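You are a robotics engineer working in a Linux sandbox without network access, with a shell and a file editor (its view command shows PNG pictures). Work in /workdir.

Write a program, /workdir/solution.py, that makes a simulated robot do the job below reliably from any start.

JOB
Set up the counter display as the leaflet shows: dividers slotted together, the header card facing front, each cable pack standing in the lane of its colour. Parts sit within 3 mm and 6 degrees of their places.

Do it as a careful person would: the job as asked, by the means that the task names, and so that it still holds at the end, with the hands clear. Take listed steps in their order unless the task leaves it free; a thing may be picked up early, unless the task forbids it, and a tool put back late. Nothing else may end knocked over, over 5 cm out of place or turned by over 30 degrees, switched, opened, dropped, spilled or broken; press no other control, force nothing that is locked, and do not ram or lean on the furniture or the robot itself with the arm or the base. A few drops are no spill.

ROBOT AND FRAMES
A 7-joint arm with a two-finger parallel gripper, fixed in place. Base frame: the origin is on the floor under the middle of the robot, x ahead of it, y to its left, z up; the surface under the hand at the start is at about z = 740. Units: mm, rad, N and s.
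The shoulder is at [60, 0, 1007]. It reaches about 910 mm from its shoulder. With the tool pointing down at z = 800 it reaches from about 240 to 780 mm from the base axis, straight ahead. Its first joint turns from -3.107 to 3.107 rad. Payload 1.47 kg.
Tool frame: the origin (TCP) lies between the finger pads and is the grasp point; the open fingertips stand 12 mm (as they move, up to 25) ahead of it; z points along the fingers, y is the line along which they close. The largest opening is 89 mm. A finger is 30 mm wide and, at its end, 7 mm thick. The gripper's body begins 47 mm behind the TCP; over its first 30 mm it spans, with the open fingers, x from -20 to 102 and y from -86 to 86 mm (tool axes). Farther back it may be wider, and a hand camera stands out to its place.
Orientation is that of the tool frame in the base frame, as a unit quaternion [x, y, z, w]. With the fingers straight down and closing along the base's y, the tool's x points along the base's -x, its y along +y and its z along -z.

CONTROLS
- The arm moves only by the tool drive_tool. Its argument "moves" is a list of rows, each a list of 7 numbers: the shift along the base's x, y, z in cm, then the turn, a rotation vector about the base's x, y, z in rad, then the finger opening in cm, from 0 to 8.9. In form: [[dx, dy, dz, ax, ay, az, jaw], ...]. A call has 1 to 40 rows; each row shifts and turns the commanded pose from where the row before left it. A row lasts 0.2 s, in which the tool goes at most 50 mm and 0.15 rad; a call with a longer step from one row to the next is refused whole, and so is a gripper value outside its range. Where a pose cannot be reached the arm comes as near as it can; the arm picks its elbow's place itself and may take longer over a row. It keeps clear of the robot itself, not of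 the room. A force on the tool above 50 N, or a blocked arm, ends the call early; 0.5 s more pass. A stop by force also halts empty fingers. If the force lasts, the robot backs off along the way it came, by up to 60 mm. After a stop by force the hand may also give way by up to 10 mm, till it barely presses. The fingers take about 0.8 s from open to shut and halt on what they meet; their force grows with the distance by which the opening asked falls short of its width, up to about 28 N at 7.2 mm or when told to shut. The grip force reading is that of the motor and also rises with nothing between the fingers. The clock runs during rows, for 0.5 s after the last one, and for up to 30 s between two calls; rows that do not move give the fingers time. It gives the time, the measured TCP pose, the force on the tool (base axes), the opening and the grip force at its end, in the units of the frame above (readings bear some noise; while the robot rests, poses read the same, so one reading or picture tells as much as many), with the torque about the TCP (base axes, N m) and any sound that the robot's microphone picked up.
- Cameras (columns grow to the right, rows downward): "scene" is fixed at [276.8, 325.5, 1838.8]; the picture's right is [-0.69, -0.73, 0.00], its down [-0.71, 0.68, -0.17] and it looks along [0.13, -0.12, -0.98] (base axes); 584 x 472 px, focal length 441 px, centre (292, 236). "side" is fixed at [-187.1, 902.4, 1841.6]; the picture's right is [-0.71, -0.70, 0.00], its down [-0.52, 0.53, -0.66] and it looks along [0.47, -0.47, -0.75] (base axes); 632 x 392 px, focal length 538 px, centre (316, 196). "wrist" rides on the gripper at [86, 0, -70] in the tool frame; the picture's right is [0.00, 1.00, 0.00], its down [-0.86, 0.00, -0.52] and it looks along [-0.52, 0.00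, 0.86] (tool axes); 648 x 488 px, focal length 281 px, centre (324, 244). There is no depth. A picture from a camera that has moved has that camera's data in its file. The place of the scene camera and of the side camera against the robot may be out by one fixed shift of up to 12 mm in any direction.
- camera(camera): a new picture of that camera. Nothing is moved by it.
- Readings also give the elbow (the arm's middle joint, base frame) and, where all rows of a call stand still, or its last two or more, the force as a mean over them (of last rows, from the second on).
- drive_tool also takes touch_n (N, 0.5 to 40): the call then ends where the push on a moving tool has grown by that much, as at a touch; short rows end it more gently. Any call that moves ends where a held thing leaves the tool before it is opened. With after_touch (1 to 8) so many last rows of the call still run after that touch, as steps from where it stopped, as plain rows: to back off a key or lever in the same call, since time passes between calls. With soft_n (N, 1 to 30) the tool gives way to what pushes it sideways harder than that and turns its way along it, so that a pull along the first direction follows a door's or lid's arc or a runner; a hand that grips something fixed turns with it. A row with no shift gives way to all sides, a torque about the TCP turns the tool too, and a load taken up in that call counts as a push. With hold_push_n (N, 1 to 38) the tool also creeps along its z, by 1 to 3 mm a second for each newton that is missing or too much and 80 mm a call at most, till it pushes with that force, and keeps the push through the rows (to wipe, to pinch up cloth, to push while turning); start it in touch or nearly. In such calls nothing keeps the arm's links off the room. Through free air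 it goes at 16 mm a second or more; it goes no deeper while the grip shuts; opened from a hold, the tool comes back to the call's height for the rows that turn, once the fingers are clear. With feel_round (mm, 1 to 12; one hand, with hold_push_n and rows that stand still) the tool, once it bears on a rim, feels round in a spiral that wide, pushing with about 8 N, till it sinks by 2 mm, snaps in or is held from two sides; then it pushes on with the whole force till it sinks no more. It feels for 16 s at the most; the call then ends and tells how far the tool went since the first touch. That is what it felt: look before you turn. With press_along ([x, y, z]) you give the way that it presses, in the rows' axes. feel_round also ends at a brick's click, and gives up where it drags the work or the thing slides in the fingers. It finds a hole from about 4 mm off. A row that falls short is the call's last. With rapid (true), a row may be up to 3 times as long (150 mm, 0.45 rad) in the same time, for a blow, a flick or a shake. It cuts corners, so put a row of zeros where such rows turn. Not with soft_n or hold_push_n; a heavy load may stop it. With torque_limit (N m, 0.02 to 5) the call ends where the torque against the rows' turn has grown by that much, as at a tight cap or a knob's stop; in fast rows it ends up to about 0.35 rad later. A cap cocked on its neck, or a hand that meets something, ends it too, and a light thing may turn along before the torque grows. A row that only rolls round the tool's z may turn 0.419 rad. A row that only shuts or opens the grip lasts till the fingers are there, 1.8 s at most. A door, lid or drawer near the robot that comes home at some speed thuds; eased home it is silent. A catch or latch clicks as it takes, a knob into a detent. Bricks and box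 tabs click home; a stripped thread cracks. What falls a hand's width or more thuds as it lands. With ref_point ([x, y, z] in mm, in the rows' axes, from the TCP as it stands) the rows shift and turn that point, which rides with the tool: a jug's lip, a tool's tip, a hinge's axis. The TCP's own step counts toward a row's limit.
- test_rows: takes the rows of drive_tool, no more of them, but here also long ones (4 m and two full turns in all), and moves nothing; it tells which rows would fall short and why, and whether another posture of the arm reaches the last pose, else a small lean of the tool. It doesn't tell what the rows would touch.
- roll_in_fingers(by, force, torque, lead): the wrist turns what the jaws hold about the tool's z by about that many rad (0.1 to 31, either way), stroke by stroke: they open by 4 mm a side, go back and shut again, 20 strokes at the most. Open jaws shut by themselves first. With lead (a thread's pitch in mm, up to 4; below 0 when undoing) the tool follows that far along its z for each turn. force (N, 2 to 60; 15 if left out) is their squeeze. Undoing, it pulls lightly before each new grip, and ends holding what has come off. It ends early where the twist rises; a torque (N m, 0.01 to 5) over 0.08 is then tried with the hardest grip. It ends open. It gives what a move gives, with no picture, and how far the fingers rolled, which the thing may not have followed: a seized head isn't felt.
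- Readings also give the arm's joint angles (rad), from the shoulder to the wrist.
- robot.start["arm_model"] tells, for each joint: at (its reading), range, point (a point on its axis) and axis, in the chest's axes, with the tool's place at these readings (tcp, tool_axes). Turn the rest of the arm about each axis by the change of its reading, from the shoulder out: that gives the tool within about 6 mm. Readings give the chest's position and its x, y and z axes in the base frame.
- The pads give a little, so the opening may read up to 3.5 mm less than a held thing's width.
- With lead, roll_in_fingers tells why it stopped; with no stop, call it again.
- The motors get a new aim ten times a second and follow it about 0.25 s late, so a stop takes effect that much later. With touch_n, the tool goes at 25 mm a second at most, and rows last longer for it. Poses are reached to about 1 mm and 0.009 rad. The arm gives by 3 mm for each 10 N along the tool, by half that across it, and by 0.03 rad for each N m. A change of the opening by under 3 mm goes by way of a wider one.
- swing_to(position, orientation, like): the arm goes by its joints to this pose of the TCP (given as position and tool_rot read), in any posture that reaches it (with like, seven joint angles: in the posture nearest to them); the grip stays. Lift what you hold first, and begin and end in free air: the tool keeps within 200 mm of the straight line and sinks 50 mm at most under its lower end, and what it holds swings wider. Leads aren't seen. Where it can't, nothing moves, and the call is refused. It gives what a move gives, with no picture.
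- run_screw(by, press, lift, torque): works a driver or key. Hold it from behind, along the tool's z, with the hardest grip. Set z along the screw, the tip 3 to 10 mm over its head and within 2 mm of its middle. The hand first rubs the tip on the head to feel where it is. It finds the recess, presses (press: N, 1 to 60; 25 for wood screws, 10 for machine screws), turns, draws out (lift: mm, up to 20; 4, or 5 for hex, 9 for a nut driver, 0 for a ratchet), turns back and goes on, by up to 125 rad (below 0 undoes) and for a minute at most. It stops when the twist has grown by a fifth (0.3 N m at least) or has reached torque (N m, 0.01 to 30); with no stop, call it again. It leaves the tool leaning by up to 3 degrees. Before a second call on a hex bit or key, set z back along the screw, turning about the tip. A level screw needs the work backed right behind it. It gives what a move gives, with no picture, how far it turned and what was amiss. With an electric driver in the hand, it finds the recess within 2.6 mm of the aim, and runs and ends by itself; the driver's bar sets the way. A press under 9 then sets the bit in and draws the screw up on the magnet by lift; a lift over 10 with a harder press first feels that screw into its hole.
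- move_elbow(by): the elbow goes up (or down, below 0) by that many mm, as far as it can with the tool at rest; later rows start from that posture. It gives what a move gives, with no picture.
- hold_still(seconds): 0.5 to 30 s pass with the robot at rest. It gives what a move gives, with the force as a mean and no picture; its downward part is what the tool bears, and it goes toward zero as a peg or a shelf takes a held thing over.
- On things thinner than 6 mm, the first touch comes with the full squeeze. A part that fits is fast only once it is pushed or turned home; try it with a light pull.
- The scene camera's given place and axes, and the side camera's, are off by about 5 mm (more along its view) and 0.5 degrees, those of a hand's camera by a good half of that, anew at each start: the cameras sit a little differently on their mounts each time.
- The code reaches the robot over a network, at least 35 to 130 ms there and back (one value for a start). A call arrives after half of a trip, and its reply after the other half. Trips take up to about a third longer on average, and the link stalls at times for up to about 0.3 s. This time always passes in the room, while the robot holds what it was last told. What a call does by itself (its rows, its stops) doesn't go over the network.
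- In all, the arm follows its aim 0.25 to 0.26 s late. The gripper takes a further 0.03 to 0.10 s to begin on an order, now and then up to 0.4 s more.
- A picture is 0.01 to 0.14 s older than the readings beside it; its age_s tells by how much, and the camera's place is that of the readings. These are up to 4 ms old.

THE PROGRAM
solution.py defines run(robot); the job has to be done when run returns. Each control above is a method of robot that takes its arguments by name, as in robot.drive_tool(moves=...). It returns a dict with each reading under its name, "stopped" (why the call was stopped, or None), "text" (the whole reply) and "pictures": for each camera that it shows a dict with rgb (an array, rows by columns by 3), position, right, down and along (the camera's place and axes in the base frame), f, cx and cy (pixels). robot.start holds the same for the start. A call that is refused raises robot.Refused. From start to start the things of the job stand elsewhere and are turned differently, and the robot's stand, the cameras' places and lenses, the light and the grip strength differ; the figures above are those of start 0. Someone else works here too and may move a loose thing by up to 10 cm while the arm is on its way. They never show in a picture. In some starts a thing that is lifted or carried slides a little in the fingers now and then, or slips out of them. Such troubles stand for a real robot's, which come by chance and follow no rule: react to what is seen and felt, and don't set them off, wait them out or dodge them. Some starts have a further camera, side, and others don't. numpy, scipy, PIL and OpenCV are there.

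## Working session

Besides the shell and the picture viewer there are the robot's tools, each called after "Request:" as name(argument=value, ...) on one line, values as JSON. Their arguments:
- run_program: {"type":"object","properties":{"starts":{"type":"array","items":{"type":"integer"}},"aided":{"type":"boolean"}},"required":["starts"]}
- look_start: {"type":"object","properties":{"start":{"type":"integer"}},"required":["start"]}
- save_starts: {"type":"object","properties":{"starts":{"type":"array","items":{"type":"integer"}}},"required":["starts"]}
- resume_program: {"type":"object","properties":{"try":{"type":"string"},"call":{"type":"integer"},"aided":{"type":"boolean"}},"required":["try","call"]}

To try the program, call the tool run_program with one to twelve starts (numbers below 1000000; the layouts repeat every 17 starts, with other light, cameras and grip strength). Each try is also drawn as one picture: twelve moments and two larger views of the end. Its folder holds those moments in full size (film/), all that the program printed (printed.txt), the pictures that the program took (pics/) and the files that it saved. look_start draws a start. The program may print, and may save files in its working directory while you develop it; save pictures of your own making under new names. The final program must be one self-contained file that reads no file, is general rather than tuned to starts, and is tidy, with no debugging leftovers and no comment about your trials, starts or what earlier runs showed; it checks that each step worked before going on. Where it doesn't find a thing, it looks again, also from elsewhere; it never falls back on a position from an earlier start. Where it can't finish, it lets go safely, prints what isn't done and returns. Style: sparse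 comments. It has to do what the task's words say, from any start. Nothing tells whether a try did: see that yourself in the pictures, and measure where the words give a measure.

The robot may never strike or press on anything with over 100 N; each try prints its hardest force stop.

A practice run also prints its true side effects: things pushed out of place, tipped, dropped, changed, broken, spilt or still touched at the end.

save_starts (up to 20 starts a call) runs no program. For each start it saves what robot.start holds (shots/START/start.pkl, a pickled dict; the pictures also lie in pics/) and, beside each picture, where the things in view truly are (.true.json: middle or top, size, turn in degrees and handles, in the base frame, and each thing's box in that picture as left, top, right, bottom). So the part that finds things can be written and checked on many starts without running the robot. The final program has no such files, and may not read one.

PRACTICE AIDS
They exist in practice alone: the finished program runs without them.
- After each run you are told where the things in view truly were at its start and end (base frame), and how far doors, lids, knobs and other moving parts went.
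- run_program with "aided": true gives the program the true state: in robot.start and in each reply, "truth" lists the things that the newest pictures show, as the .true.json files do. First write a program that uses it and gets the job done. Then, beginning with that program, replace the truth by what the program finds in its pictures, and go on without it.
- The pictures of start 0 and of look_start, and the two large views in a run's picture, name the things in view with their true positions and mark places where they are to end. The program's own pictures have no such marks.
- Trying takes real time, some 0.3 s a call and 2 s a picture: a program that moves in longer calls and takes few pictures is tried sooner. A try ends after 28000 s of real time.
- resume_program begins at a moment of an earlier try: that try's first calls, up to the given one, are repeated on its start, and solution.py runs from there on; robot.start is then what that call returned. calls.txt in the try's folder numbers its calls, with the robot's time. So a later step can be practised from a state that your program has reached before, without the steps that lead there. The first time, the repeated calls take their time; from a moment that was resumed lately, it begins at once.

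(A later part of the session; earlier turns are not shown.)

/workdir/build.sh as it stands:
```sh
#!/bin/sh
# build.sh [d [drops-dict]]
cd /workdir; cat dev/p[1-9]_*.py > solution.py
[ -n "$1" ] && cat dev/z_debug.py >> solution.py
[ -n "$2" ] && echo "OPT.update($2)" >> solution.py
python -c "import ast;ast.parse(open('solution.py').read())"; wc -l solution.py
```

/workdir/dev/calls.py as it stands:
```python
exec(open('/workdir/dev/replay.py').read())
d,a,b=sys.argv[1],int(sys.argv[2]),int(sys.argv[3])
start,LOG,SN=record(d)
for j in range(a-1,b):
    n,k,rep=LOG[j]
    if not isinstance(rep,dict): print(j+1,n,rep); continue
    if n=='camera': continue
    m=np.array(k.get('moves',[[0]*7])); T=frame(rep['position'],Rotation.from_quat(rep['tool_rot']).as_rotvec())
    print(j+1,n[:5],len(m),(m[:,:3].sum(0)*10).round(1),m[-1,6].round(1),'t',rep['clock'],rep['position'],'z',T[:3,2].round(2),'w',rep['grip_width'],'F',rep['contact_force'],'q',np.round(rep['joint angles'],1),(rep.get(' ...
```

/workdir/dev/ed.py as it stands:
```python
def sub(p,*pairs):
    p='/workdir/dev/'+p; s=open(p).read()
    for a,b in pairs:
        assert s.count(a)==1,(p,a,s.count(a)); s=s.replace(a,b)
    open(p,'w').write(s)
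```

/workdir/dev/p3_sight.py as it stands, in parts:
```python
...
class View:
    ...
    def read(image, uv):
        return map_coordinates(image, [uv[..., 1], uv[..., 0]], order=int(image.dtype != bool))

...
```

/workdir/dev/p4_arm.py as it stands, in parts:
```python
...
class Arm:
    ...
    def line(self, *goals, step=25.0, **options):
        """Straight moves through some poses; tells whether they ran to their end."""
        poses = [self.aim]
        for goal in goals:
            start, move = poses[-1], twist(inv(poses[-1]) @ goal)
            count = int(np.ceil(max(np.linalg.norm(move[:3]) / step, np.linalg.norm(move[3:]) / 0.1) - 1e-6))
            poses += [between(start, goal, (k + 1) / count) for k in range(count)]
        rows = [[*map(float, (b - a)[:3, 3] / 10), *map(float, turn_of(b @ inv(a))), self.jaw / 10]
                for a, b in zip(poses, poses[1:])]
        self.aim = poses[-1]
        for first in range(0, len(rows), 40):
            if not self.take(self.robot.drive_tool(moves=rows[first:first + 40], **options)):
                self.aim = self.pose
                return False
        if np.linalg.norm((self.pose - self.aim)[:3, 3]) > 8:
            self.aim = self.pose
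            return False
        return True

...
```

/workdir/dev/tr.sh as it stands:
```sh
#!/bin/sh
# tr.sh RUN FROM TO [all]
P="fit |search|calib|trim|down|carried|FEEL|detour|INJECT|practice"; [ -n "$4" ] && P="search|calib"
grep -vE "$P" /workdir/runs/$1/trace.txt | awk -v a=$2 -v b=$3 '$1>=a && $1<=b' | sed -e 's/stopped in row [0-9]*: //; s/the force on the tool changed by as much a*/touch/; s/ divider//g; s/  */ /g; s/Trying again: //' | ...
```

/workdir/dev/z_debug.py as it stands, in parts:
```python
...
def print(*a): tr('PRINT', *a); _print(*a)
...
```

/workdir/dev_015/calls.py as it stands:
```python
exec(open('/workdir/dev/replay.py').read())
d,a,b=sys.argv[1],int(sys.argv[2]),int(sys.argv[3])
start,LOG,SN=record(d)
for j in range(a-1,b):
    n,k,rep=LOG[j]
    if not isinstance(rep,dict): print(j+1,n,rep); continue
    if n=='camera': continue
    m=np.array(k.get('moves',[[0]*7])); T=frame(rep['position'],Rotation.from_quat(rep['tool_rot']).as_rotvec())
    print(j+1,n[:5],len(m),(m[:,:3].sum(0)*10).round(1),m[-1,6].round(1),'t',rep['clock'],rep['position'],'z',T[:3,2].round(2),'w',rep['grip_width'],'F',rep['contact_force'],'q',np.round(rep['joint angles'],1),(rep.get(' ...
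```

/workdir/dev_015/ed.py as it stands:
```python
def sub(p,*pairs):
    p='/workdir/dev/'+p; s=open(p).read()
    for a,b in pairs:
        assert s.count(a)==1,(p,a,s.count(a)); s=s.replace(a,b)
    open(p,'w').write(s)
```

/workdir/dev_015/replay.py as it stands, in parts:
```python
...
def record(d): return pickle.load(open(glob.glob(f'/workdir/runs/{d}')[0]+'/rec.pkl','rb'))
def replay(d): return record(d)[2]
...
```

```bash
cd /workdir && python dev/calls.py 016_start69 384 392; sed -n 80,105p runs/016_start69/trace.txt | cut -c1-200; python - <<'E'
exec(open('/workdir/dev/replay.py').read())
s,L,SN=record('016_start69')
for j in (341,389,390): print(L[j][1], L[j][2]['text'][:700] if isinstance(L[j][2],dict) else L[j][2]); print()
E
```

```text
384 drive 2 [ 0.   0.2 -1.8] 0.0 t 544.5 [509.3, 412.8, 838.4] z [ 0.    0.18 -0.98] w 2.8 F [-0.9, -0.4, 0.9] q [ 0.6  0.5  0.1  1.7  0.1  0.8 -0.9]  
385 drive 3 [ 0.2  0.2 -3. ] 0.0 t 545.7 [510.3, 413.3, 834.6] z [-0.    0.17 -0.98] w 2.8 F [0.0, -1.3, -0.7] q [ 0.6  0.5  0.1  1.7  0.1  0.8 -0.9]  
386 drive 2 [-0.3 -0.  -1.7] 0.0 t 546.7 [510.0, 413.7, 833.8] z [-0.    0.17 -0.98] w 2.8 F [0.1, -0.1, -0.2] q [ 0.6  0.5  0.1  1.7  0.1  0.8 -0.9]  
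387 drive 3 [-0.2 -0.2 -3.4] 0.0 t 547.9 [509.6, 412.6, 829.3] z [-0.    0.17 -0.98] w 2.8 F [-0.2, 0.8, -0.7] q [ 0.6  0.6  0.1  1.7  0.1  0.7 -0.9]  
388 drive 1 [ 0.   0.3 -0.6] 0.0 t 548.6 [509.7, 412.6, 829.4] z [-0.    0.17 -0.98] w 2.8 F [-0.1, 0.4, 0.2] q [ 0.6  0.6  0.1  1.7  0.1  0.7 -0.9]  
389 drive 30 [  0.   0. -36.] 0.0 t 553.0 [510.3, 414.3, 812.5] z [-0.    0.18 -0.98] w 2.8 F [-0.6, -0.2, 0.8] q [ 0.6  0.6  0.1  1.7  0.1  0.7 -0.9] stopped in row 19: the force on the tool 
390 drive 2 [0. 0. 0.] 0.0 t 570.1 [507.7, 410.0, 811.7] z [ 0.02  0.17 -0.98] w 3.4 F [7.6, -2.9, 4.6] q [ 0.6  0.6  0.2  1.8  0.1  0.7 -0.9]  
391 drive 1 [0. 0. 0.] 1.0 t 572.3 [508.0, 410.1, 811.7] z [ 0.02  0.17 -0.98] w 9.8 F [0.2, 0.2, -0.6] q [ 0.6  0.6  0.2  1.8  0.1  0.7 -0.9]  
392 drive 5 [-0.6  0.  40. ] 1.0 t 573.8 [500.6, 412.9, 847.0] z [ 0.    0.17 -0.99] w 9.8 F [-0.2, 0.6, -0.8] q [ 0.6  0.5  0.2  1.8  0.1  0.8 -0.9]  
313 PRINT Trying again: the long divider does not go in.
319   carried 80
323   trim [-0.5 -0.2  0.6  0.   0.1  0.1]
340   down [-0.6  0.5 -0.5  0.1  0.2 -0.1] [-0.3  0.5 -0.9] [-1.  0. -1.]
341    stop: stopped in row 18: the force on the tool changed by as much  [0.8 0.9 1.3] [509.1 412.5 812.8]
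342   FEEL []
348   trim [ 0.2  0.9 -0.1  0.1 -0.2  0.1]
364   down [-0.6 -0.3 -0.4 -0.1 -0.2  0.1] [ 0.6  0.  -0.2] [-1. -5. -4.]
365    stop: stopped in row 18: the force on the tool changed by as much  [-0.9  0.1  0.5] [510.2 413.4 812.4]
366   FEEL []
372   trim [-0.4 -0.4 -0.8  0.  -0.1 -0.2]
388   down [ 0.5  0.1  0.7  0.   0.1 -0.1] [-0.1  0.4  0.2] [ 1. -5. -2.]
389    stop: stopped in row 19: the force on the tool changed by as much  [-0.6 -0.2  0.8] [510.3 414.3 812.5]
390   FEEL []
390   seated [ 249.4   -4.3   14.4    0.3   -1.  -158.6] w 3.40
392 PRINT     ~~~~^^^^^^^^^^^^
  File "solution.py", line 1573, in run
    job.fill(job.steps[:count + 1])
    ~~~~~~~~^^^^^^^^^^^^^^^^^^^^^^^
  File "solution.py", line 1553, in fill
    self.withdraw()
    ~~~~~~~~~~~~~^^
  File "solution.py", line 1543, in withdraw
    self.release()
    ~~~~~~~~~~~~^^
  File "solution.py", line 1625, in new
{'moves': [[0, 0, 0, 0, 0, 0, 0.0], [0, 0, 0, 0, 0, 0, 0.0]], 'hold_push_n': 5, 'feel_round': 4, 'press_along': [0, 0, -1]} clock: 481.9
position: [509.4, 411.0, 812.3]
tool_rot: [0.706, 0.702, 0.066, -0.06]
contact_force: [0.1, 1.2, 5.4]
mean force: [0.02, 0.06, 4.76]
wrist_torque: [0.01, 0.0, 0.05]
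grip_width: 3.3
grip_force: 25.3
joint angles: [0.634, 0.569, 0.084, 1.761, 0.133, 0.698, -0.962]
elbow: [216.6, 123.7, 1227.4]
joints allow a turn about the tool's z of: [4.538, -2.793]
the tool went since the first touch: [0.1, -1.6, -0.3]
chest position: [0.1, -0.0, 1007.0]
chest axes: [[1.0, 0.0, 0.0001], [0.0, 1.0, 0.0001], [-0.0001, -0.0001, 1.0]]

{'moves': [[0, 0, 0, 0, 0, 0, 0.0], [0, 0, 0, 0, 0, 0, 0.0]], 'hold_push_n': 5, 'feel_round': 4, 'press_along': [0, 0, -1]} clock: 570.1
position: [507.7, 410.0, 811.7]
tool_rot: [0.706, 0.703, 0.067, -0.056]
contact_force: [7.6, -2.9, 4.6]
mean force: [-0.15, 0.11, 4.6]
wrist_torque: [-0.06, -0.27, 0.27]
grip_width: 3.4
grip_force: 24.8
joint angles: [0.576, 0.565, 0.152, 1.777, 0.066, 0.681, -0.915]
elbow: [221.3, 117.2, 1229.9]
joints allow a turn about the tool's z of: [4.363, -2.793]
the tool went since the first touch: [-2.5, -3.8, -0.4]
chest position: [0.3, -0.0, 1007.0]
chest axes: [[1.0, 0.0, -0.0001], [0.0, 1.0, 0.0001], [0.0001, -0.0001, 1.0]]

{'moves': [[0, 0, 0, 0, 0, 0, 1.0]]} clock: 572.3
position: [508.0, 410.1, 811.7]
tool_rot: [0.704, 0.705, 0.068, -0.055]
contact_force: [0.2, 0.2, -0.6]
mean force: [0.11, -0.19, -0.22]
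wrist_torque: [-0.02, -0.02, -0.02]
grip_width: 9.8
grip_force: 0.1
joint angles: [0.576, 0.564, 0.154, 1.778, 0.063, 0.677, -0.918]
elbow: [221.3, 117.2, 1229.9]
joints allow a turn about the tool's z of: [4.363, -2.793]
chest position: [0.2, 0.1, 1007.0]
chest axes: [[1.0, 0.0, 0.0], [0.0, 1.0, 0.0], [0.0, 0.0, 1.0]]
```

```bash
cd /workdir && python - <<'E'
exec(open('dev/ed.py').read())
sub('p4_arm.py',("(self.pose - self.aim)[:3, 3]) > 8:","(self.pose - self.aim)[:3, 3]) > 14:"))
E
./build.sh d "drops={'short divider':.45,'long divider':.7},steps=[0,1],drag=.2,again=.1,most=2,cap=900,late=22"
```

```text
1737 solution.py
```

Request:
run_program(starts=[85,86,87,88,89,90,91,92,93,95,96,97], aided=true)

```text
start 85: the program ran to its end; ended at 563 s after 318 calls; force stops 0; side effects: none; picture: runs/017_start85/film.png
truly, at the start (base frame, mm): display stand middle [491.0, 271.0, 769.0], turned -85.0 degrees; long divider middle [510.0, 580.0, 770.0], turned -90.0 degrees; short divider middle [460.0, 640.0, 770.0], turned -90.0 degrees; short divider middle [460.0, 520.0, 770.0], turned -90.0 degrees; short divider middle [560.0, 580.0, 770.0], turned -90.0 degrees; header card middle [579.0, 0.0, 831.0], turned -90.0 degrees; red cable pack middle [317.0, 21.0, 791.0], turned -164.0 degrees; red cable pack middle [353.0, -83.0, 791.0], turned -96.0 degrees; yellow cable pack middle [404.0, 91.0, 791.0], turned -85.0 degrees; yellow cable pack middle [511.0, -160.0, 791.0], turned -63.0 degrees; blue cable pack middle [429.0, -54.0, 791.0], turned -71.0 degrees; blue cable pack middle [330.0, 174.0, 791.0], turned -80.0 degrees; orange cable pack middle [511.0, 29.0, 791.0], turned -105.0 degrees; orange cable pack middle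 [283.0, 94.0, 791.0], turned -98.0 degrees
truly, at the end (base frame, mm): display stand middle [492.0, 270.0, 769.0], turned -85.0 degrees; long divider middle [488.0, 269.0, 770.0], turned 95.0 degrees; short divider middle [488.0, 269.0, 770.0], turned -175.0 degrees; short divider middle [494.0, 209.0, 770.0], turned -175.0 degrees; short divider middle [483.0, 329.0, 770.0], turned -175.0 degrees; header card middle [579.0, 0.0, 831.0], turned -90.0 degrees; red cable pack middle [317.0, 21.0, 791.0], turned -164.0 degrees; red cable pack middle [353.0, -83.0, 791.0], turned -96.0 degrees; yellow cable pack middle [404.0, 91.0, 791.0], turned -85.0 degrees; yellow cable pack middle [511.0, -160.0, 791.0], turned -63.0 degrees; blue cable pack middle [429.0, -54.0, 791.0], turned -71.0 degrees; blue cable pack middle [330.0, 174.0, 791.0], turned -80.0 degrees; orange cable pack middle [511.0, 29.0, 791.0], turned -105.0 degrees; orange cable pack middle [283.0, 94.0, 791.0], turned -98.0 degrees; leaflet middle [833.0, 437.0, 873.0], turned -82.0 degrees
Trying again: the part slipped out.
The display is set up.

start 86: the program ran to its end; ended at 831 s after 483 calls; force stops 0; side effects: none; picture: runs/017_start86/film.png
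truly, at the start (base frame, mm): display stand middle [416.0, 181.0, 769.0], turned -112.0 degrees; long divider middle [510.0, 480.0, 770.0], turned -90.0 degrees; short divider middle [460.0, 540.0, 770.0], turned -90.0 degrees; short divider middle [460.0, 420.0, 770.0], turned -90.0 degrees; short divider middle [560.0, 480.0, 770.0], turned -90.0 degrees; header card middle [579.0, -100.0, 831.0], turned -90.0 degrees; red cable pack middle [499.0, -78.0, 791.0], turned -85.0 degrees; red cable pack middle [345.0, -191.0, 791.0], turned -87.0 degrees; yellow cable pack middle [384.0, -15.0, 791.0], turned -63.0 degrees; yellow cable pack middle [397.0, -254.0, 791.0], turned -93.0 degrees; blue cable pack middle [290.0, -105.0, 791.0], turned -98.0 degrees; blue cable pack middle [481.0, -2.0, 791.0], turned -75.0 degrees; orange cable pack middle [505.0, -146.0, 791.0], turned -130.0 degrees; orange cable pack middle [292.0, -34.0, 791.0], turned -95.0 degrees; leaflet middle [808.0, 385.0, 873.0], turned -73.0 degrees
truly, at the end (base frame, mm): display stand middle [417.0, 180.0, 769.0], turned -112.0 degrees; long divider middle [413.0, 181.0, 770.0], turned -112.0 degrees; short divider middle [436.0, 237.0, 770.0], turned -21.0 degrees; short divider middle [391.0, 126.0, 770.0], turned 158.0 degrees; short divider middle [414.0, 181.0, 770.0], turned 158.0 degrees; header card middle [579.0, -100.0, 831.0], turned -90.0 degrees; red cable pack middle [499.0, -78.0, 791.0], turned -85.0 degrees; red cable pack middle [345.0, -191.0, 791.0], turned -87.0 degrees; yellow cable pack middle [384.0, -15.0, 791.0], turned -63.0 degrees; yellow cable pack middle [397.0, -254.0, 791.0], turned -93.0 degrees; blue cable pack middle [290.0, -105.0, 791.0],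 turned -98.0 degrees; blue cable pack middle [481.0, -2.0, 791.0], turned -75.0 degrees; orange cable pack middle [505.0, -146.0, 791.0], turned -130.0 degrees; orange cable pack middle [292.0, -34.0, 791.0], turned -95.0 degrees
Trying again: the part slipped out.
Trying again: the part slipped out.
The display is set up.

start 87: the program ran to its end; ended at 703 s after 359 calls; force stops 0; side effects: none; picture: runs/017_start87/film.png
truly, at the start (base frame, mm): display stand middle [444.0, 258.0, 769.0], turned -97.0 degrees; long divider middle [510.0, 530.0, 770.0], turned -90.0 degrees; short divider middle [460.0, 590.0, 770.0], turned -90.0 degrees; short divider middle [460.0, 470.0, 770.0], turned -90.0 degrees; short divider middle [560.0, 530.0, 770.0], turned -90.0 degrees; header card middle [579.0, -50.0, 831.0], turned -90.0 degrees; red cable pack middle [447.0, -12.0, 791.0], turned -97.0 degrees; red cable pack middle [364.0, -17.0, 791.0], turned -44.0 degrees; yellow cable pack middle [406.0, 59.0, 791.0], turned -79.0 degrees; yellow cable pack middle [467.0, -122.0, 791.0], turned -75.0 degrees; blue cable pack middle [307.0, -187.0, 791.0], turned -51.0 degrees; blue cable pack middle [483.0, 88.0, 791.0], turned -86.0 degrees; orange cable pack middle [505.0, -30.0, 791.0], turned -89.0 degrees; orange cable pack middle [294.0, -32.0, 791.0], turned -72.0 degrees; leaflet middle [839.0, 374.0, 873.0], turned -96.0 degrees
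truly, at the end (base frame, mm): display stand middle [397.0, 265.0, 769.0], turned -86.0 degrees; long divider middle [392.0, 265.0, 770.0], turned -86.0 degrees; short divider middle [491.0, 404.0, 756.0], turned -180.0 degrees; short divider middle [409.0, 318.0, 763.0], turned -86.0 degrees; short divider middle [560.0, 530.0, 770.0], turned -90.0 degrees; header card middle [579.0, -50.0, 831.0], turned -90.0 degrees; red cable pack middle [447.0, -12.0, 791.0], turned -97.0 degrees; red cable pack middle [364.0, -17.0, 791.0], turned -44.0 degrees; yellow cable pack middle [406.0, 59.0, 791.0], turned -79.0 degrees; yellow cable pack middle [467.0, -122.0, 791.0], turned -75.0 degrees; blue cable pack middle [307.0, -187.0, 791.0], turned -51.0 degrees; blue cable pack middle [483.0, 88.0, 791.0], turned -86.0 degrees; orange cable pack middle [505.0, -30.0, 791.0], turned -89.0 degrees; orange cable pack middle [294.0, -32.0, 791.0], turned -72.0 degrees; leaflet middle [839.0, 374.0, 873.0], turned -96.0 degrees
Trying again: the part slipped out.
Trying again: the part slipped out.
Trying again: the hand met something near the short divider.
Trying again: the hand met something near the short divider.
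Trying again: the hand met something near the short divider.
Trying again: the hand met something near the short divider.
Trying again: the hand met something near the short divider.
Trying again: the hand met something near the short divider.
Trying again: the hand met something near the short divider.
Trying again: the hand met something near the short divider.
Stopped: a step would not work.
Not done: short divider at 0 mm; short divider at -60 mm; short divider at 60 mm.

start 88: the program ran to its end; ended at 570 s after 347 calls; force stops 0; side effects: none; picture: runs/017_start88/film.png
truly, at the start (base frame, mm): display stand middle [220.0, 467.0, 769.0], turned -47.0 degrees; long divider middle [57.0, 735.0, 770.0], turned -45.0 degrees; short divider middle [-21.0, 742.0, 770.0], turned -45.0 degrees; short divider middle [64.0, 658.0, 770.0], turned -45.0 degrees; short divider middle [92.0, 771.0, 770.0], turned -45.0 degrees; header card middle [515.0, 374.0, 831.0], turned -45.0 degrees; red cable pack middle [389.0, 274.0, 791.0], turned -42.0 degrees; red cable pack middle [317.0, 184.0, 791.0], turned -54.0 degrees; yellow cable pack middle [224.0, 290.0, 791.0], turned -50.0 degrees; yellow cable pack middle [458.0, 121.0, 791.0], turned -47.0 degrees; blue cable pack middle [399.0, 67.0, 791.0], turned -27.0 degrees; blue cable pack middle [396.0, 401.0, 791.0], turned -56.0 degrees; orange cable pack middle [467.0, 255.0, 791.0], turned -58.0 degrees; orange cable pack middle [343.0, 235.0, 791.0], turned -56.0 degrees
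truly, at the end (base frame, mm): display stand middle [221.0, 468.0, 769.0], turned -47.0 degrees; long divider middle [218.0, 465.0, 770.0], turned -47.0 degrees; short divider middle [218.0, 465.0, 770.0], turned -137.0 degrees; short divider middle [259.0, 422.0, 770.0], turned -137.0 degrees; short divider middle [177.0, 510.0, 770.0], turned -137.0 degrees; header card middle [515.0, 374.0, 831.0], turned -45.0 degrees; red cable pack middle [389.0, 274.0, 791.0], turned -42.0 degrees; red cable pack middle [317.0, 184.0, 791.0], turned -54.0 degrees; yellow cable pack middle [224.0, 290.0, 791.0], turned -50.0 degrees; yellow cable pack middle [458.0, 121.0, 791.0], turned -47.0 degrees; blue cable pack middle [399.0, 67.0, 791.0], turned -27.0 degrees; blue cable pack middle [396.0, 401.0, 791.0], turned -56.0 degrees; orange cable pack middle [467.0, 255.0, 791.0], turned -58.0 degrees; orange cable pack middle [343.0, 235.0, 791.0], turned -56.0 degrees; leaflet middle [323.0, 845.0, 873.0], turned -65.0 degrees
Trying again: the part slipped out.
Trying again: the part slipped out.
The display is set up.

start 89: the program ran to its end; ended at 536 s after 322 calls; force stops 0; side effects: none; picture: runs/017_start89/film.png
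truly, at the start (base frame, mm): display stand middle [308.0, 522.0, 769.0], turned -151.0 degrees; long divider middle [127.0, 735.0, 770.0], turned -45.0 degrees; short divider middle [50.0, 742.0, 770.0], turned -45.0 degrees; short divider middle [134.0, 658.0, 770.0], turned -45.0 degrees; short divider middle [163.0, 771.0, 770.0], turned -45.0 degrees; header card middle [586.0, 374.0, 831.0], turned -45.0 degrees; red cable pack middle [425.0, 342.0, 791.0], turned 52.0 degrees; red cable pack middle [431.0, 168.0, 791.0], turned -47.0 degrees; yellow cable pack middle [369.0, 294.0, 791.0], turned -4.0 degrees; yellow cable pack middle [581.0, 162.0, 791.0], turned -12.0 degrees; blue cable pack middle [489.0, 80.0, 791.0], turned 103.0 degrees; blue cable pack middle [454.0, 432.0, 791.0], turned 170.0 degrees; orange cable pack middle [550.0, 287.0, 791.0], turned -57.0 degrees; orange cable pack middle [301.0, 231.0, 791.0], turned -41.0 degrees
truly, at the end (base frame, mm): display stand middle [308.0, 521.0, 769.0], turned -151.0 degrees; long divider middle [306.0, 525.0, 770.0], turned -151.0 degrees; short divider middle [306.0, 525.0, 770.0], turned -61.0 degrees; short divider middle [359.0, 554.0, 770.0], turned -60.0 degrees; short divider middle [254.0, 495.0, 770.0], turned -61.0 degrees; header card middle [586.0, 374.0, 831.0], turned -45.0 degrees; red cable pack middle [425.0, 342.0, 791.0], turned 52.0 degrees; red cable pack middle [431.0, 168.0, 791.0], turned -47.0 degrees; yellow cable pack middle [369.0, 294.0, 791.0], turned -4.0 degrees; yellow cable pack middle [581.0, 162.0, 791.0], turned -12.0 degrees; blue cable pack middle [489.0, 80.0, 791.0], turned 103.0 degrees; blue cable pack middle [454.0, 432.0, 791.0], turned 170.0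 degrees; orange cable pack middle [550.0, 287.0, 791.0], turned -57.0 degrees; orange cable pack middle [301.0, 231.0, 791.0], turned -41.0 degrees; leaflet middle [490.0, 823.0, 873.0], turned -54.0 degrees
Trying again: the part slipped out.
The display is set up.

start 90: the program ran to its end; ended at 769 s after 414 calls; force stops 0; side effects: none; picture: runs/017_start90/film.png
truly, at the start (base frame, mm): display stand middle [343.0, 486.0, 769.0], turned 58.0 degrees; long divider middle [127.0, 735.0, 770.0], turned -45.0 degrees; short divider middle [50.0, 742.0, 770.0], turned -45.0 degrees; short divider middle [134.0, 658.0, 770.0], turned -45.0 degrees; short divider middle [163.0, 771.0, 770.0], turned -45.0 degrees; header card middle [586.0, 374.0, 831.0], turned -45.0 degrees; red cable pack middle [471.0, 298.0, 791.0], turned -25.0 degrees; red cable pack middle [389.0, 196.0, 791.0], turned -29.0 degrees; yellow cable pack middle [370.0, 310.0, 791.0], turned -71.0 degrees; yellow cable pack middle [611.0, 204.0, 791.0], turned -61.0 degrees; blue cable pack middle [548.0, 142.0, 791.0], turned 153.0 degrees; blue cable pack middle [431.0, 401.0, 791.0], turned -66.0 degrees; orange cable pack middle [561.0, 286.0, 791.0], turned -19.0 degrees; orange cable pack middle [262.0, 281.0, 791.0], turned -46.0 degrees
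truly, at the end (base frame, mm): display stand middle [341.0, 489.0, 769.0], turned 59.0 degrees; long divider middle [345.0, 486.0, 770.0], turned -121.0 degrees; short divider middle [314.0, 435.0, 770.0], turned -32.0 degrees; short divider middle [376.0, 537.0, 770.0], turned -31.0 degrees; short divider middle [345.0, 487.0, 770.0], turned -31.0 degrees; header card middle [586.0, 374.0, 831.0], turned -45.0 degrees; red cable pack middle [471.0, 298.0, 791.0], turned -25.0 degrees; red cable pack middle [389.0, 196.0, 791.0], turned -29.0 degrees; yellow cable pack middle [370.0, 310.0, 791.0], turned -71.0 degrees; yellow cable pack middle [611.0, 204.0, 791.0], turned -61.0 degrees; blue cable pack middle [548.0, 142.0, 791.0], turned 153.0 degrees; blue cable pack middle [431.0, 401.0, 791.0], turned -66.0 degrees; orange cable pack middle [561.0, 286.0, 791.0], turned -19.0 degrees; orange cable pack middle [262.0, 281.0, 791.0], turned -46.0 degrees
Trying again: the part slipped out.
Trying again: the part slipped out.
The display is set up.

start 91: the program ran to its end; ended at 948 s after 520 calls; force stops 0; side effects: none; picture: runs/017_start91/film.png
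truly, at the start (base frame, mm): display stand middle [314.0, 501.0, 769.0], turned -27.0 degrees; long divider middle [163.0, 771.0, 770.0], turned -45.0 degrees; short divider middle [85.0, 778.0, 770.0], turned -45.0 degrees; short divider middle [170.0, 693.0, 770.0], turned -45.0 degrees; short divider middle [198.0, 806.0, 770.0], turned -45.0 degrees; header card middle [622.0, 409.0, 831.0], turned -45.0 degrees; red cable pack middle [431.0, 346.0, 791.0], turned -55.0 degrees; red cable pack middle [510.0, 278.0, 791.0], turned -29.0 degrees; yellow cable pack middle [293.0, 339.0, 791.0], turned -39.0 degrees; yellow cable pack middle [583.0, 239.0, 791.0], turned -38.0 degrees; blue cable pack middle [575.0, 148.0, 791.0], turned -133.0 degrees; blue cable pack middle [525.0, 415.0, 791.0], turned -72.0 degrees; orange cable pack middle [595.0, 308.0, 791.0], turned -40.0 degrees; orange cable pack middle [422.0, 251.0, 791.0], turned -26.0 degrees
truly, at the end (base frame, mm): display stand middle [313.0, 501.0, 769.0], turned -27.0 degrees; long divider middle [312.0, 497.0, 770.0], turned -27.0 degrees; short divider middle [258.0, 524.0, 770.0], turned 63.0 degrees; short divider middle [312.0, 497.0, 770.0], turned -117.0 degrees; short divider middle [365.0, 469.0, 770.0], turned -117.0 degrees; header card middle [622.0, 409.0, 831.0], turned -45.0 degrees; red cable pack middle [431.0, 346.0, 791.0], turned -55.0 degrees; red cable pack middle [510.0, 278.0, 791.0], turned -29.0 degrees; yellow cable pack middle [293.0, 339.0, 791.0], turned -39.0 degrees; yellow cable pack middle [583.0, 239.0, 791.0], turned -38.0 degrees; blue cable pack middle [575.0, 148.0, 791.0], turned -133.0 degrees; blue cable pack middle [525.0, 415.0, 791.0], turned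 -72.0 degrees; orange cable pack middle [595.0, 308.0, 791.0], turned -40.0 degrees; orange cable pack middle [422.0, 251.0, 791.0], turned -26.0 degrees; leaflet middle [373.0, 918.0, 873.0], turned -30.0 degrees
Trying again: the part slipped out.
Trying again: the part slipped out.
The display is set up.

start 92: the program ran to its end; ended at 877 s after 328 calls; force stops 0; side effects: none; picture: runs/017_start92/film.png
truly, at the start (base frame, mm): display stand middle [452.0, 158.0, 769.0], turned -65.0 degrees; long divider middle [510.0, 430.0, 770.0], turned -90.0 degrees; short divider middle [460.0, 490.0, 770.0], turned -90.0 degrees; short divider middle [460.0, 370.0, 770.0], turned -90.0 degrees; short divider middle [560.0, 430.0, 770.0], turned -90.0 degrees; header card middle [579.0, -150.0, 831.0], turned -90.0 degrees; red cable pack middle [520.0, -164.0, 791.0], turned -105.0 degrees; red cable pack middle [318.0, -162.0, 791.0], turned -97.0 degrees; yellow cable pack middle [379.0, -75.0, 791.0], turned -11.0 degrees; yellow cable pack middle [530.0, -304.0, 791.0], turned -76.0 degrees; blue cable pack middle [304.0, -289.0, 791.0], turned 36.0 degrees; blue cable pack middle [516.0, -67.0, 791.0], turned -80.0 degrees; orange cable pack middle [430.0, -197.0, 791.0], turned -39.0 degrees; orange cable pack middle [289.0, -80.0, 791.0], turned -85.0 degrees; leaflet middle [799.0, 280.0, 873.0], turned -76.0 degrees
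truly, at the end (base frame, mm): display stand middle [452.0, 158.0, 769.0], turned -65.0 degrees; long divider middle [488.0, 411.0, 767.0], turned -90.0 degrees; short divider middle [460.0, 491.0, 770.0], turned -90.0 degrees; short divider middle [459.0, 370.0, 770.0], turned -90.0 degrees; short divider middle [560.0, 430.0, 770.0], turned -90.0 degrees; header card middle [579.0, -150.0, 831.0], turned -90.0 degrees; red cable pack middle [520.0, -164.0, 791.0], turned -105.0 degrees; red cable pack middle [318.0, -162.0, 791.0], turned -97.0 degrees; yellow cable pack middle [379.0, -75.0, 791.0], turned -11.0 degrees; yellow cable pack middle [530.0, -304.0, 791.0], turned -76.0 degrees; blue cable pack middle [304.0, -289.0, 791.0], turned 36.0 degrees; blue cable pack middle [516.0, -67.0, 791.0], turned -80.0 degrees; orange cable pack middle [430.0, -197.0, 791.0], turned -39.0 degrees; orange cable pack middle [289.0, -80.0, 791.0], turned -85.0 degrees; leaflet middle [799.0, 280.0, 873.0], turned -76.0 degrees
Trying again: the part slipped out.
Trying again: the part slipped out.
Trying again: the long divider was not gripped.
Trying again: the long divider was not gripped.
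Trying again: the hand met something near the long divider.
Trying again: the long divider was not gripped.
Trying again: the hand met something near the long divider.
Trying again: the long divider was not gripped.
Trying again: the long divider was not gripped.
Trying again: the long divider was not gripped.
Stopped: a step would not work.
Not done: long divider; short divider at 0 mm; short divider at -60 mm; short divider at 60 mm.

start 93: the program ran to its end; ended at 621 s after 358 calls; force stops 0; side effects: none; picture: runs/017_start93/film.png
truly, at the start (base frame, mm): display stand middle [412.0, 135.0, 769.0], turned 168.0 degrees; long divider middle [510.0, 430.0, 770.0], turned -90.0 degrees; short divider middle [460.0, 490.0, 770.0], turned -90.0 degrees; short divider middle [460.0, 370.0, 770.0], turned -90.0 degrees; short divider middle [560.0, 430.0, 770.0], turned -90.0 degrees; header card middle [579.0, -150.0, 831.0], turned -90.0 degrees; red cable pack middle [394.0, -106.0, 791.0], turned -64.0 degrees; red cable pack middle [334.0, -184.0, 791.0], turned -118.0 degrees; yellow cable pack middle [325.0, 14.0, 791.0], turned -71.0 degrees; yellow cable pack middle [452.0, -226.0, 791.0], turned -58.0 degrees; blue cable pack middle [396.0, -311.0, 791.0], turned 76.0 degrees; blue cable pack middle [432.0, -31.0, 791.0], turned -128.0 degrees; orange cable pack middle [506.0, -105.0, 791.0], turned -85.0 degrees; orange cable pack middle [298.0, -52.0, 791.0], turned 171.0 degrees
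truly, at the end (base frame, mm): display stand middle [412.0, 134.0, 769.0], turned 168.0 degrees; long divider middle [412.0, 138.0, 770.0], turned 168.0 degrees; short divider middle [354.0, 151.0, 770.0], turned -102.0 degrees; short divider middle [471.0, 126.0, 770.0], turned 78.0 degrees; short divider middle [412.0, 138.0, 770.0], turned -102.0 degrees; header card middle [579.0, -150.0, 831.0], turned -90.0 degrees; red cable pack middle [394.0, -106.0, 791.0], turned -64.0 degrees; red cable pack middle [334.0, -184.0, 791.0], turned -118.0 degrees; yellow cable pack middle [325.0, 14.0, 791.0], turned -71.0 degrees; yellow cable pack middle [452.0, -226.0, 791.0], turned -58.0 degrees; blue cable pack middle [396.0, -311.0, 791.0], turned 76.0 degrees; blue cable pack middle [432.0, -31.0, 791.0], turned -128.0 degrees; orange cable pack middle [506.0, -105.0, 791.0], turned -85.0 degrees; orange cable pack middle [298.0, -52.0, 791.0], turned 171.0 degrees
Trying again: the part slipped out.
The display is set up.

start 95: the program ran to its end; ended at 620 s after 357 calls; force stops 0; side effects: none; picture: runs/017_start95/film.png
truly, at the start (base frame, mm): display stand middle [310.0, 370.0, 769.0], turned -145.0 degrees; long divider middle [127.0, 665.0, 770.0], turned -45.0 degrees; short divider middle [49.0, 672.0, 770.0], turned -45.0 degrees; short divider middle [134.0, 587.0, 770.0], turned -45.0 degrees; short divider middle [163.0, 700.0, 770.0], turned -45.0 degrees; header card middle [586.0, 303.0, 831.0], turned -45.0 degrees; red cable pack middle [500.0, 279.0, 791.0], turned -43.0 degrees; red cable pack middle [420.0, 73.0, 791.0], turned -73.0 degrees; yellow cable pack middle [355.0, 227.0, 791.0], turned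 -74.0 degrees; yellow cable pack middle [575.0, 111.0, 791.0], turned -54.0 degrees; blue cable pack middle [542.0, 31.0, 791.0], turned -139.0 degrees; blue cable pack middle [410.0, 284.0, 791.0], turned -28.0 degrees; orange cable pack middle [550.0, 196.0, 791.0], turned -96.0 degrees; orange cable pack middle [437.0, 191.0, 791.0], turned -38.0 degrees
truly, at the end (base frame, mm): display stand middle [310.0, 369.0, 769.0], turned -145.0 degrees; long divider middle [308.0, 372.0, 770.0], turned 35.0 degrees; short divider middle [357.0, 407.0, 770.0], turned -55.0 degrees; short divider middle [308.0, 373.0, 770.0], turned -55.0 degrees; short divider middle [259.0, 338.0, 770.0], turned -55.0 degrees; header card middle [586.0, 303.0, 831.0], turned -45.0 degrees; red cable pack middle [500.0, 279.0, 791.0], turned -43.0 degrees; red cable pack middle [420.0, 73.0, 791.0], turned -73.0 degrees; yellow cable pack middle [355.0, 227.0, 791.0], turned -74.0 degrees; yellow cable pack middle [575.0, 111.0, 791.0], turned -54.0 degrees; blue cable pack middle [542.0, 31.0, 791.0], turned -139.0 degrees; blue cable pack middle [410.0, 284.0, 791.0], turned -28.0 degrees; orange cable pack middle [550.0, 196.0, 791.0], turned -96.0 degrees; orange cable pack middle [437.0, 191.0, 791.0], turned -38.0 degrees; leaflet middle [411.0, 706.0, 873.0], turned -57.0 degrees
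Trying again: the part slipped out.
Trying again: the part slipped out.
The display is set up.

start 96: the program ran to its end; ended at 450 s after 281 calls; force stops 0; side effects: none; picture: runs/017_start96/film.png
truly, at the start (base frame, mm): display stand middle [542.0, 288.0, 769.0], turned -118.0 degrees; long divider middle [610.0, 580.0, 770.0], turned -90.0 degrees; short divider middle [560.0, 640.0, 770.0], turned -90.0 degrees; short divider middle [560.0, 520.0, 770.0], turned -90.0 degrees; short divider middle [660.0, 580.0, 770.0], turned -90.0 degrees; header card middle [679.0, 0.0, 831.0], turned -90.0 degrees; red cable pack middle [554.0, 36.0, 791.0], turned -101.0 degrees; red cable pack middle [483.0, -54.0, 791.0], turned -83.0 degrees; yellow cable pack middle [472.0, 103.0, 791.0], turned -77.0 degrees; yellow cable pack middle [554.0, -108.0, 791.0], turned -96.0 degrees; blue cable pack middle [456.0, -122.0, 791.0], turned -73.0 degrees; blue cable pack middle [558.0, 99.0, 791.0], turned 6.0 degrees; orange cable pack middle [620.0, 39.0, 791.0], turned -85.0 degrees; orange cable pack middle [497.0, 21.0, 791.0], turned -76.0 degrees
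truly, at the end (base frame, mm): display stand middle [544.0, 288.0, 769.0], turned -118.0 degrees; long divider middle [540.0, 290.0, 770.0], turned -118.0 degrees; short divider middle [540.0, 289.0, 770.0], turned 152.0 degrees; short divider middle [512.0, 237.0, 770.0], turned 152.0 degrees; short divider middle [568.0, 343.0, 770.0], turned 152.0 degrees; header card middle [679.0, 0.0, 831.0], turned -90.0 degrees; red cable pack middle [554.0, 36.0, 791.0], turned -101.0 degrees; red cable pack middle [483.0, -54.0, 791.0], turned -83.0 degrees; yellow cable pack middle [472.0, 103.0, 791.0], turned -77.0 degrees; yellow cable pack middle [554.0, -108.0, 791.0], turned -96.0 degrees; blue cable pack middle [456.0, -122.0, 791.0], turned -73.0 degrees; blue cable pack middle [558.0, 99.0, 791.0], turned 6.0 degrees; orange cable pack middle [620.0, 39.0, 791.0], turned -85.0 degrees; orange cable pack middle [497.0, 21.0, 791.0], turned -76.0 degrees; leaflet middle [923.0, 373.0, 873.0], turned -90.0 degrees
Trying again: the part slipped out.
The display is set up.

start 97: the program ran to its end; ended at 426 s after 225 calls; force stops 0; side effects: none; picture: runs/017_start97/film.png
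truly, at the start (base frame, mm): display stand middle [219.0, 534.0, 769.0], turned -143.0 degrees; long divider middle [127.0, 735.0, 770.0], turned -45.0 degrees; short divider middle [50.0, 742.0, 770.0], turned -45.0 degrees; short divider middle [134.0, 658.0, 770.0], turned -45.0 degrees; short divider middle [163.0, 771.0, 770.0], turned -45.0 degrees; header card middle [586.0, 374.0, 831.0], turned -45.0 degrees; red cable pack middle [330.0, 272.0, 791.0], turned -24.0 degrees; red cable pack middle [432.0, 275.0, 791.0], turned -40.0 degrees; yellow cable pack middle [353.0, 424.0, 791.0], turned -23.0 degrees; yellow cable pack middle [546.0, 118.0, 791.0], turned -47.0 degrees; blue cable pack middle [455.0, 119.0, 791.0], turned -31.0 degrees; blue cable pack middle [417.0, 357.0, 791.0], turned -28.0 degrees; orange cable pack middle [539.0, 254.0, 791.0], turned -18.0 degrees; orange cable pack middle [365.0, 194.0, 791.0], turned -50.0 degrees
truly, at the end (base frame, mm): display stand middle [219.0, 534.0, 769.0], turned -143.0 degrees; long divider middle [223.0, 549.0, 768.0], turned -138.0 degrees; short divider middle [50.0, 742.0, 770.0], turned -45.0 degrees; short divider middle [134.0, 658.0, 770.0], turned -45.0 degrees; short divider middle [163.0, 771.0, 770.0], turned -45.0 degrees; header card middle [586.0, 374.0, 831.0], turned -45.0 degrees; red cable pack middle [330.0, 272.0, 791.0], turned -24.0 degrees; red cable pack middle [432.0, 275.0, 791.0], turned -40.0 degrees; yellow cable pack middle [353.0, 424.0, 791.0], turned -23.0 degrees; yellow cable pack middle [546.0, 118.0, 791.0], turned -47.0 degrees; blue cable pack middle [455.0, 119.0, 791.0], turned -31.0 degrees; blue cable pack middle [417.0, 357.0, 791.0], turned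 -28.0 degrees; orange cable pack middle [539.0, 254.0, 791.0], turned -18.0 degrees; orange cable pack middle [365.0, 194.0, 791.0], turned -50.0 degrees
Trying again: the part slipped out.
Trying again: there is no way to bring the long divider.
Trying again: there is no way to bring the long divider.
Trying again: there is no way to bring the long divider.
Trying again: there is no way to bring the long divider.
Trying again: there is no way to bring the long divider.
Trying again: there is no way to bring the long divider.
Trying again: there is no way to bring the long divider.
Trying again: there is no way to bring the long divider.
Trying again: there is no way to bring the long divider.
Stopped: a step would not work.
Not done: long divider; short divider at 0 mm; short divider at -60 mm; short divider at 60 mm.
```

```bash
cd /workdir; for r in 87 92 97; do echo == $r; dev/tr.sh 017_start$r 40 900 | head -48; done
```

```text
== 87
47 PLAN long | long [509. 531. 770.] tilts 15 15 w 3 to [440. 259. 770.] [ 0. -0. 1.]
54 held 2.90 [ 0.2 0.2 0.6 -0.2 -0.1 0.1]
81 stop: touch [-0.4 -0.4 0.7] [440.1 257.5 796.9]
81 seated [-0.1 -0.2 0.7 -0. 0.1 0. ] w 2.90
91 INSPECT long True [ 0.7 0. -0. 0. 0. 0.1]
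91 PLAN short at 60 mm | short [459. 590. 770.] tilts 10 10 w 3 to [434. 199. 770.] [0. 0. 1.]
98 held 2.60 [-0.1 -0.1 -0.5 0.1 0.1 0.2]
103 PRINT the part slipped out.
105 seated [ 40.5 160.9 76.4 -1.8 1.8 57.2] w 0.30
123 LOCATE short 4 0.86 [488.4 417. 765.1] up [ 35. -82. 45.] TRUE [ 0.6 -0. 0.9] 63
139 LOCATE short 4 0.86 [488.1 417.1 765. ] up [ 35. -82. 45.] TRUE [ 0.9 -0.1 1. ] 63
139 REVIEW short [488.1 417.1 765. ] up [ 35. -82. 45.] TRUE [ 0.9 -0.1 1. ] 63
139 PLAN short at 60 mm | short [457. 472. 770.] tilts 10 10 w 3 to [434. 199. 770.] [0. 0. 1.]
146 held 2.90 [-0.2 0.8 -0.2 -0.2 -0.1 0.1]
150 PRINT the part slipped out.
152 seated [15.6 87.3 77.6 -1.5 2.1 64.5] w 0.10
170 LOCATE short 4 0.78 [465.3 309. 763. ] up [ -0. -69. 72.] TRUE [-0.3 0. 0. ] 44
186 LOCATE short 4 0.79 [465.4 309.2 762.8] up [ 0. -65. 76.] TRUE [-0.4 -0.2 0.2] 44
186 REVIEW short [488.3 417.2 765.1] up [ 35. -82. 45.] TRUE [ 0.7 -0.2 0.9] 63
186 REVIEW short [465.4 309.2 762.8] up [ 0. -65. 76.] TRUE [-0.4 -0.2 0.2] 44
186 PLAN short at 60 mm | short [465. 309. 763.] tilts 43 15 w 3 to [433. 199. 770.] [-0. -0. 1.]
191 stop: touch [-0.4 0.8 0.7] [498.2 296.1 803.1]
193 PRINT the hand met something near the short.
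209 REVIEW short [489.4 414.2 763.7] up [ 26. -81. 54.] TRUE [0.6 0.8 0.3] 58
209 REVIEW short [457.1 312. 767.5] up [ -1. -57. 82.] TRUE [-4.1 -1. -4.5] 44
209 PLAN short at 60 mm | short [457. 312. 767.] tilts 37 10 w 3 to [425. 201. 770.] [-0. -0. 1.]
214 stop: touch [-0.3 0. -0.7] [491.9 300.7 818.6]
216 PRINT the hand met something near the short.
232 REVIEW short [490.4 412.5 761.5] up [ 19. -80. 56.] TRUE [0.6 0.5 0.5] 56
232 REVIEW short [447.4 312.1 762.9] up [ -0. -67. 74.] TRUE [-0.4 -0.1 0.1] 44
232 PLAN short at 60 mm | short [447. 312. 763.] tilts 50 30 w 3 to [421. 201. 770.] [-0. -0. 1.]
237 stop: touch [ 0.5 0.3 -0.7] [486.5 286.9 807.3]
239 PRINT the hand met something near the short.
255 REVIEW short [493.1 405.2 757.5] up [ 4. -78. 62.] TRUE [-0.1 -0.2 -0.5] 51
255 REVIEW short [444.1 314.5 771.2] up [ -0. -69. 72.] TRUE [-7.1 -0.5 -8.2] 44
255 PLAN short at 60 mm | short [444. 314. 771.] tilts 49 25 w 3 to [415. 202. 770.] [-0. -0. 1.]
260 stop: touch [-0.8 0.8 1.3] [474. 301.7 803.9]
262 PRINT the hand met something near the short.
278 REVIEW short [491.9 406. 757.3] up [ -0. -75. 66.] TRUE [ 0.1 -0. 0.7] 48
278 REVIEW short [434.6 316.9 771.9] up [ -1. -71. 71.] TRUE [-7.6 -0.9 -8.9] 44
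278 PLAN short at 60 mm | short [435. 317. 772.] tilts 49 20 w 3 to [408. 203. 770.] [-0. -0. 1.]
283 stop: touch [0.6 0.6 0.5] [474.5 304.3 813. ]
285 PRINT the hand met something near the short.
301 REVIEW short [491.7 406.3 757.1] up [ -0. -74. 67.] TRUE [ 0.3 -0.3 0.9] 47
301 REVIEW short [430.1 317.4 771.1] up [ -1. -70. 71.] TRUE [-7.1 -0.4 -8.1] 44
301 PLAN short at 0 mm | short [430. 317. 771.] tilts 57 40 w 3 to [405. 264. 770.] [-0. -0. 1.]
307 stop: touch [ 0.5 0.3 -1. ] [472. 286.3 812.8]
309 PRINT the hand met something near the short.
== 92
46 PLAN long | long [510. 431. 770.] tilts 15 15 w 3 to [448. 157. 770.] [0. 0. 1.]
53 held 3.20 [ 0.1 -0. 0.2 0.1 0.1 -0.3]
56 PRINT the part slipped out.
58 seated [-145.9 120.7 95.3 -0.1 0. 154.5] w 0.20
76 LOCATE long 4 0.87 [487.4 409.1 766.6] up [ -0. 100. 0.] TRUE [-0.4 -0.1 0.4] 90
92 LOCATE long 4 0.88 [487.2 409.3 766.7] up [ -0. 100. 0.] TRUE [-0.2 -0.3 0.3] 90
92 REVIEW long [487.2 409.3 766.7] up [ -0. 100. 0.] TRUE [-0.2 -0.3 0.3] 90
92 NOPLAN long 2.22
92 PLAN aside stand | short [458. 490. 770.] tilts 0 0 w 3 to [476. 210. 770.] [-0. -0. 1.]
102 held 3.00 [-0.7 1. -0.6 -0.4 -0.1 0. ]
103 PRINT the part slipped out.
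105 seated [ 261.6 -102.6 28.1 0.6 -0.3 -25.3] w 0.00
123 LOCATE short 4 0.50 [459. 489.4 769.5] up [ 0. 1. 100.] TRUE [ 0. -0.4 0.5] 0
139 LOCATE short 4 0.57 [458.9 489.1 769.5] up [ 0. 1. 100.] TRUE [ 0.1 -0.1 0.5] 0
139 REVIEW long [486.9 409.2 767.3] up [ -0. 100. 0.] TRUE [ 0.1 -0.2 -0.3] 90
139 PLAN aside rack | long [487. 409. 767.] tilts 0 90 w 52 to [510. 393. 864.] [1. 0. 0.]
146 stop: touch [-0.8 -0.8 1.2] [488.1 445.3 787.4]
149 PRINT the long was not gripped.
165 REVIEW long [487.2 409.9 767.9] up [ -0. 100. 0.] TRUE [ 0.8 0.1 -0.9] 90
165 PLAN aside rack | long [487. 410. 768.] tilts 0 90 w 52 to [510. 393. 864.] [1. 0. 0.]
171 stop: touch [ 0.2 -0.3 0.9] [487.9 444.3 787.4]
174 PRINT the long was not gripped.
190 REVIEW long [487.5 410.2 767.8] up [ -0. 100. 0.] TRUE [-0.5 -0.2 -0.8] 90
190 PLAN aside rack | long [487. 410. 768.] tilts 0 90 w 52 to [510. 355. 864.] [1. 0. 0.]
196 stop: touch [-0.8 -0.8 0.4] [487.2 340. 816.7]
198 PRINT the hand met something near the long.
214 REVIEW long [487.6 410.6 768. ] up [ -0. 100. 0.] TRUE [ 0.4 -0.6 -1. ] 90
214 PLAN aside stand | long [488. 411. 768.] tilts 0 90 w 52 to [454. 258. 864.] [-1. -0. -0.]
220 stop: touch [-0.5 0.2 0.3] [488.1 446.4 787.4]
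223 PRINT the long was not gripped.
239 REVIEW long [487.1 410.7 767.8] up [ -0. 100. 0.] TRUE [ 0.9 0.3 -0.8] 90
239 PLAN aside rack | long [487. 411. 768.] tilts 0 90 w 52 to [510. 355. 864.] [1. 0. 0.]
244 stop: touch [0.3 0.2 0.2] [486.2 340.8 816.2]
246 PRINT the hand met something near the long.
262 REVIEW long [488. 411. 767.7] up [ -0. 100. 0.] TRUE [ 0. 0. -0.7] 90
262 PLAN aside stand | long [488. 411. 768.] tilts 0 90 w 52 to [453. 258. 864.] [-1. -0. -0.]
269 stop: touch [-1.3 -0.1 -0.4] [488.4 446.3 793. ]
272 PRINT the long was not gripped.
288 REVIEW long [488.3 410.8 767.8] up [ -0. 100. 0.] TRUE [-0.3 0.2 -0.8] 90
288 PLAN aside stand | long [488. 411. 768.] tilts 0 90 w 52 to [530. 96. 864.] [-1. -0. -0.]
295 stop: touch [-1.5 0.3 0.1] [488.8 480.6 793.4]
298 PRINT the long was not gripped.
314 REVIEW long [487.6 410.8 768.1] up [ -0. 100. 0.] TRUE [ 0.4 0.2 -1.1] 90
314 PLAN aside stand | long [488. 411. 768.] tilts 0 90 w 52 to [530. 96. 864.] [-1. -0. -0.]
322 stop: touch [ 0. -0.5 -0.2] [487.6 480.6 787.4]
325 PRINT the long was not gripped.
325 PRINT Stopped: a step would not work.
326 PRINT Not done: long; short at 0 mm; short at -60 mm; short at 60 mm.
== 97
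46 PLAN long | long [127. 736. 770.] tilts 15 15 w 3 to [217. 538. 770.] [-0. 0. 1.]
53 held 2.60 [ 0.1 0. 0.1 -0.2 -0.1 -0. ]
59 PRINT the part slipped out.
61 seated [-0.7 -2.6 76.1 -3.4 2.5 23.3] w 0.30
79 LOCATE long 4 0.96 [222.9 549. 768.5] up [18. 98. -1.] TRUE [ 0.1 -0. -0.5] 90
95 LOCATE long 4 0.96 [223.3 549. 768.2] up [19. 98. -1.] TRUE [-0.3 -0. -0.2] 90
95 REVIEW long [223.3 549. 768.2] up [19. 98. -1.] TRUE [-0.3 -0. -0.2] 90
95 NOPLAN long 2.26
95 NOPLAN long 2.22
95 PRINT there is no way to bring the long.
111 REVIEW long [223.2 549.4 768.8] up [18. 98. -0.] TRUE [-0.2 -0.4 -0.8] 90
111 NOPLAN long 2.43
111 NOPLAN long 2.69
111 PRINT there is no way to bring the long.
127 REVIEW long [223.1 548.9 769.9] up [18. 98. 0.] TRUE [-0.1 0.1 -1.9] 90
127 NOPLAN long 1.59
127 NOPLAN long 1.57
127 PRINT there is no way to bring the long.
143 REVIEW long [223.1 548.9 769.9] up [18. 98. 0.] TRUE [-0.1 0.1 -1.9] 90
143 NOPLAN long 1.53
143 NOPLAN long 1.60
143 PRINT there is no way to bring the long.
159 REVIEW long [223.1 548.9 769.9] up [18. 98. 0.] TRUE [-0.1 0.1 -1.9] 90
159 NOPLAN long 1.95
159 NOPLAN long 2.00
159 PRINT there is no way to bring the long.
175 REVIEW long [223.1 548.9 769.9] up [18. 98. 0.] TRUE [-0.1 0.1 -1.9] 90
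175 NOPLAN long 1.99
175 NOPLAN long 2.10
175 PRINT there is no way to bring the long.
191 REVIEW long [223.1 548.9 769.9] up [18. 98. 0.] TRUE [-0.1 0.1 -1.9] 90
191 NOPLAN long 2.15
191 NOPLAN long 2.02
191 PRINT there is no way to bring the long.
207 REVIEW long [223.1 548.9 769.9] up [18. 98. 0.] TRUE [-0.1 0.1 -1.9] 90
207 NOPLAN long 1.79
207 NOPLAN long 1.98
207 PRINT there is no way to bring the long.
223 REVIEW long [223.1 548.9 769.9] up [18. 98. 0.] TRUE [-0.1 0.1 -1.9] 90
223 NOPLAN long 1.73
223 NOPLAN long 2.14
223 PRINT there is no way to bring the long.
223 PRINT Stopped: a step would not work.
224 PRINT Not done: long; short at 0 mm; short at -60 mm; short at 60 mm.
224 time 834.68 130.21
```

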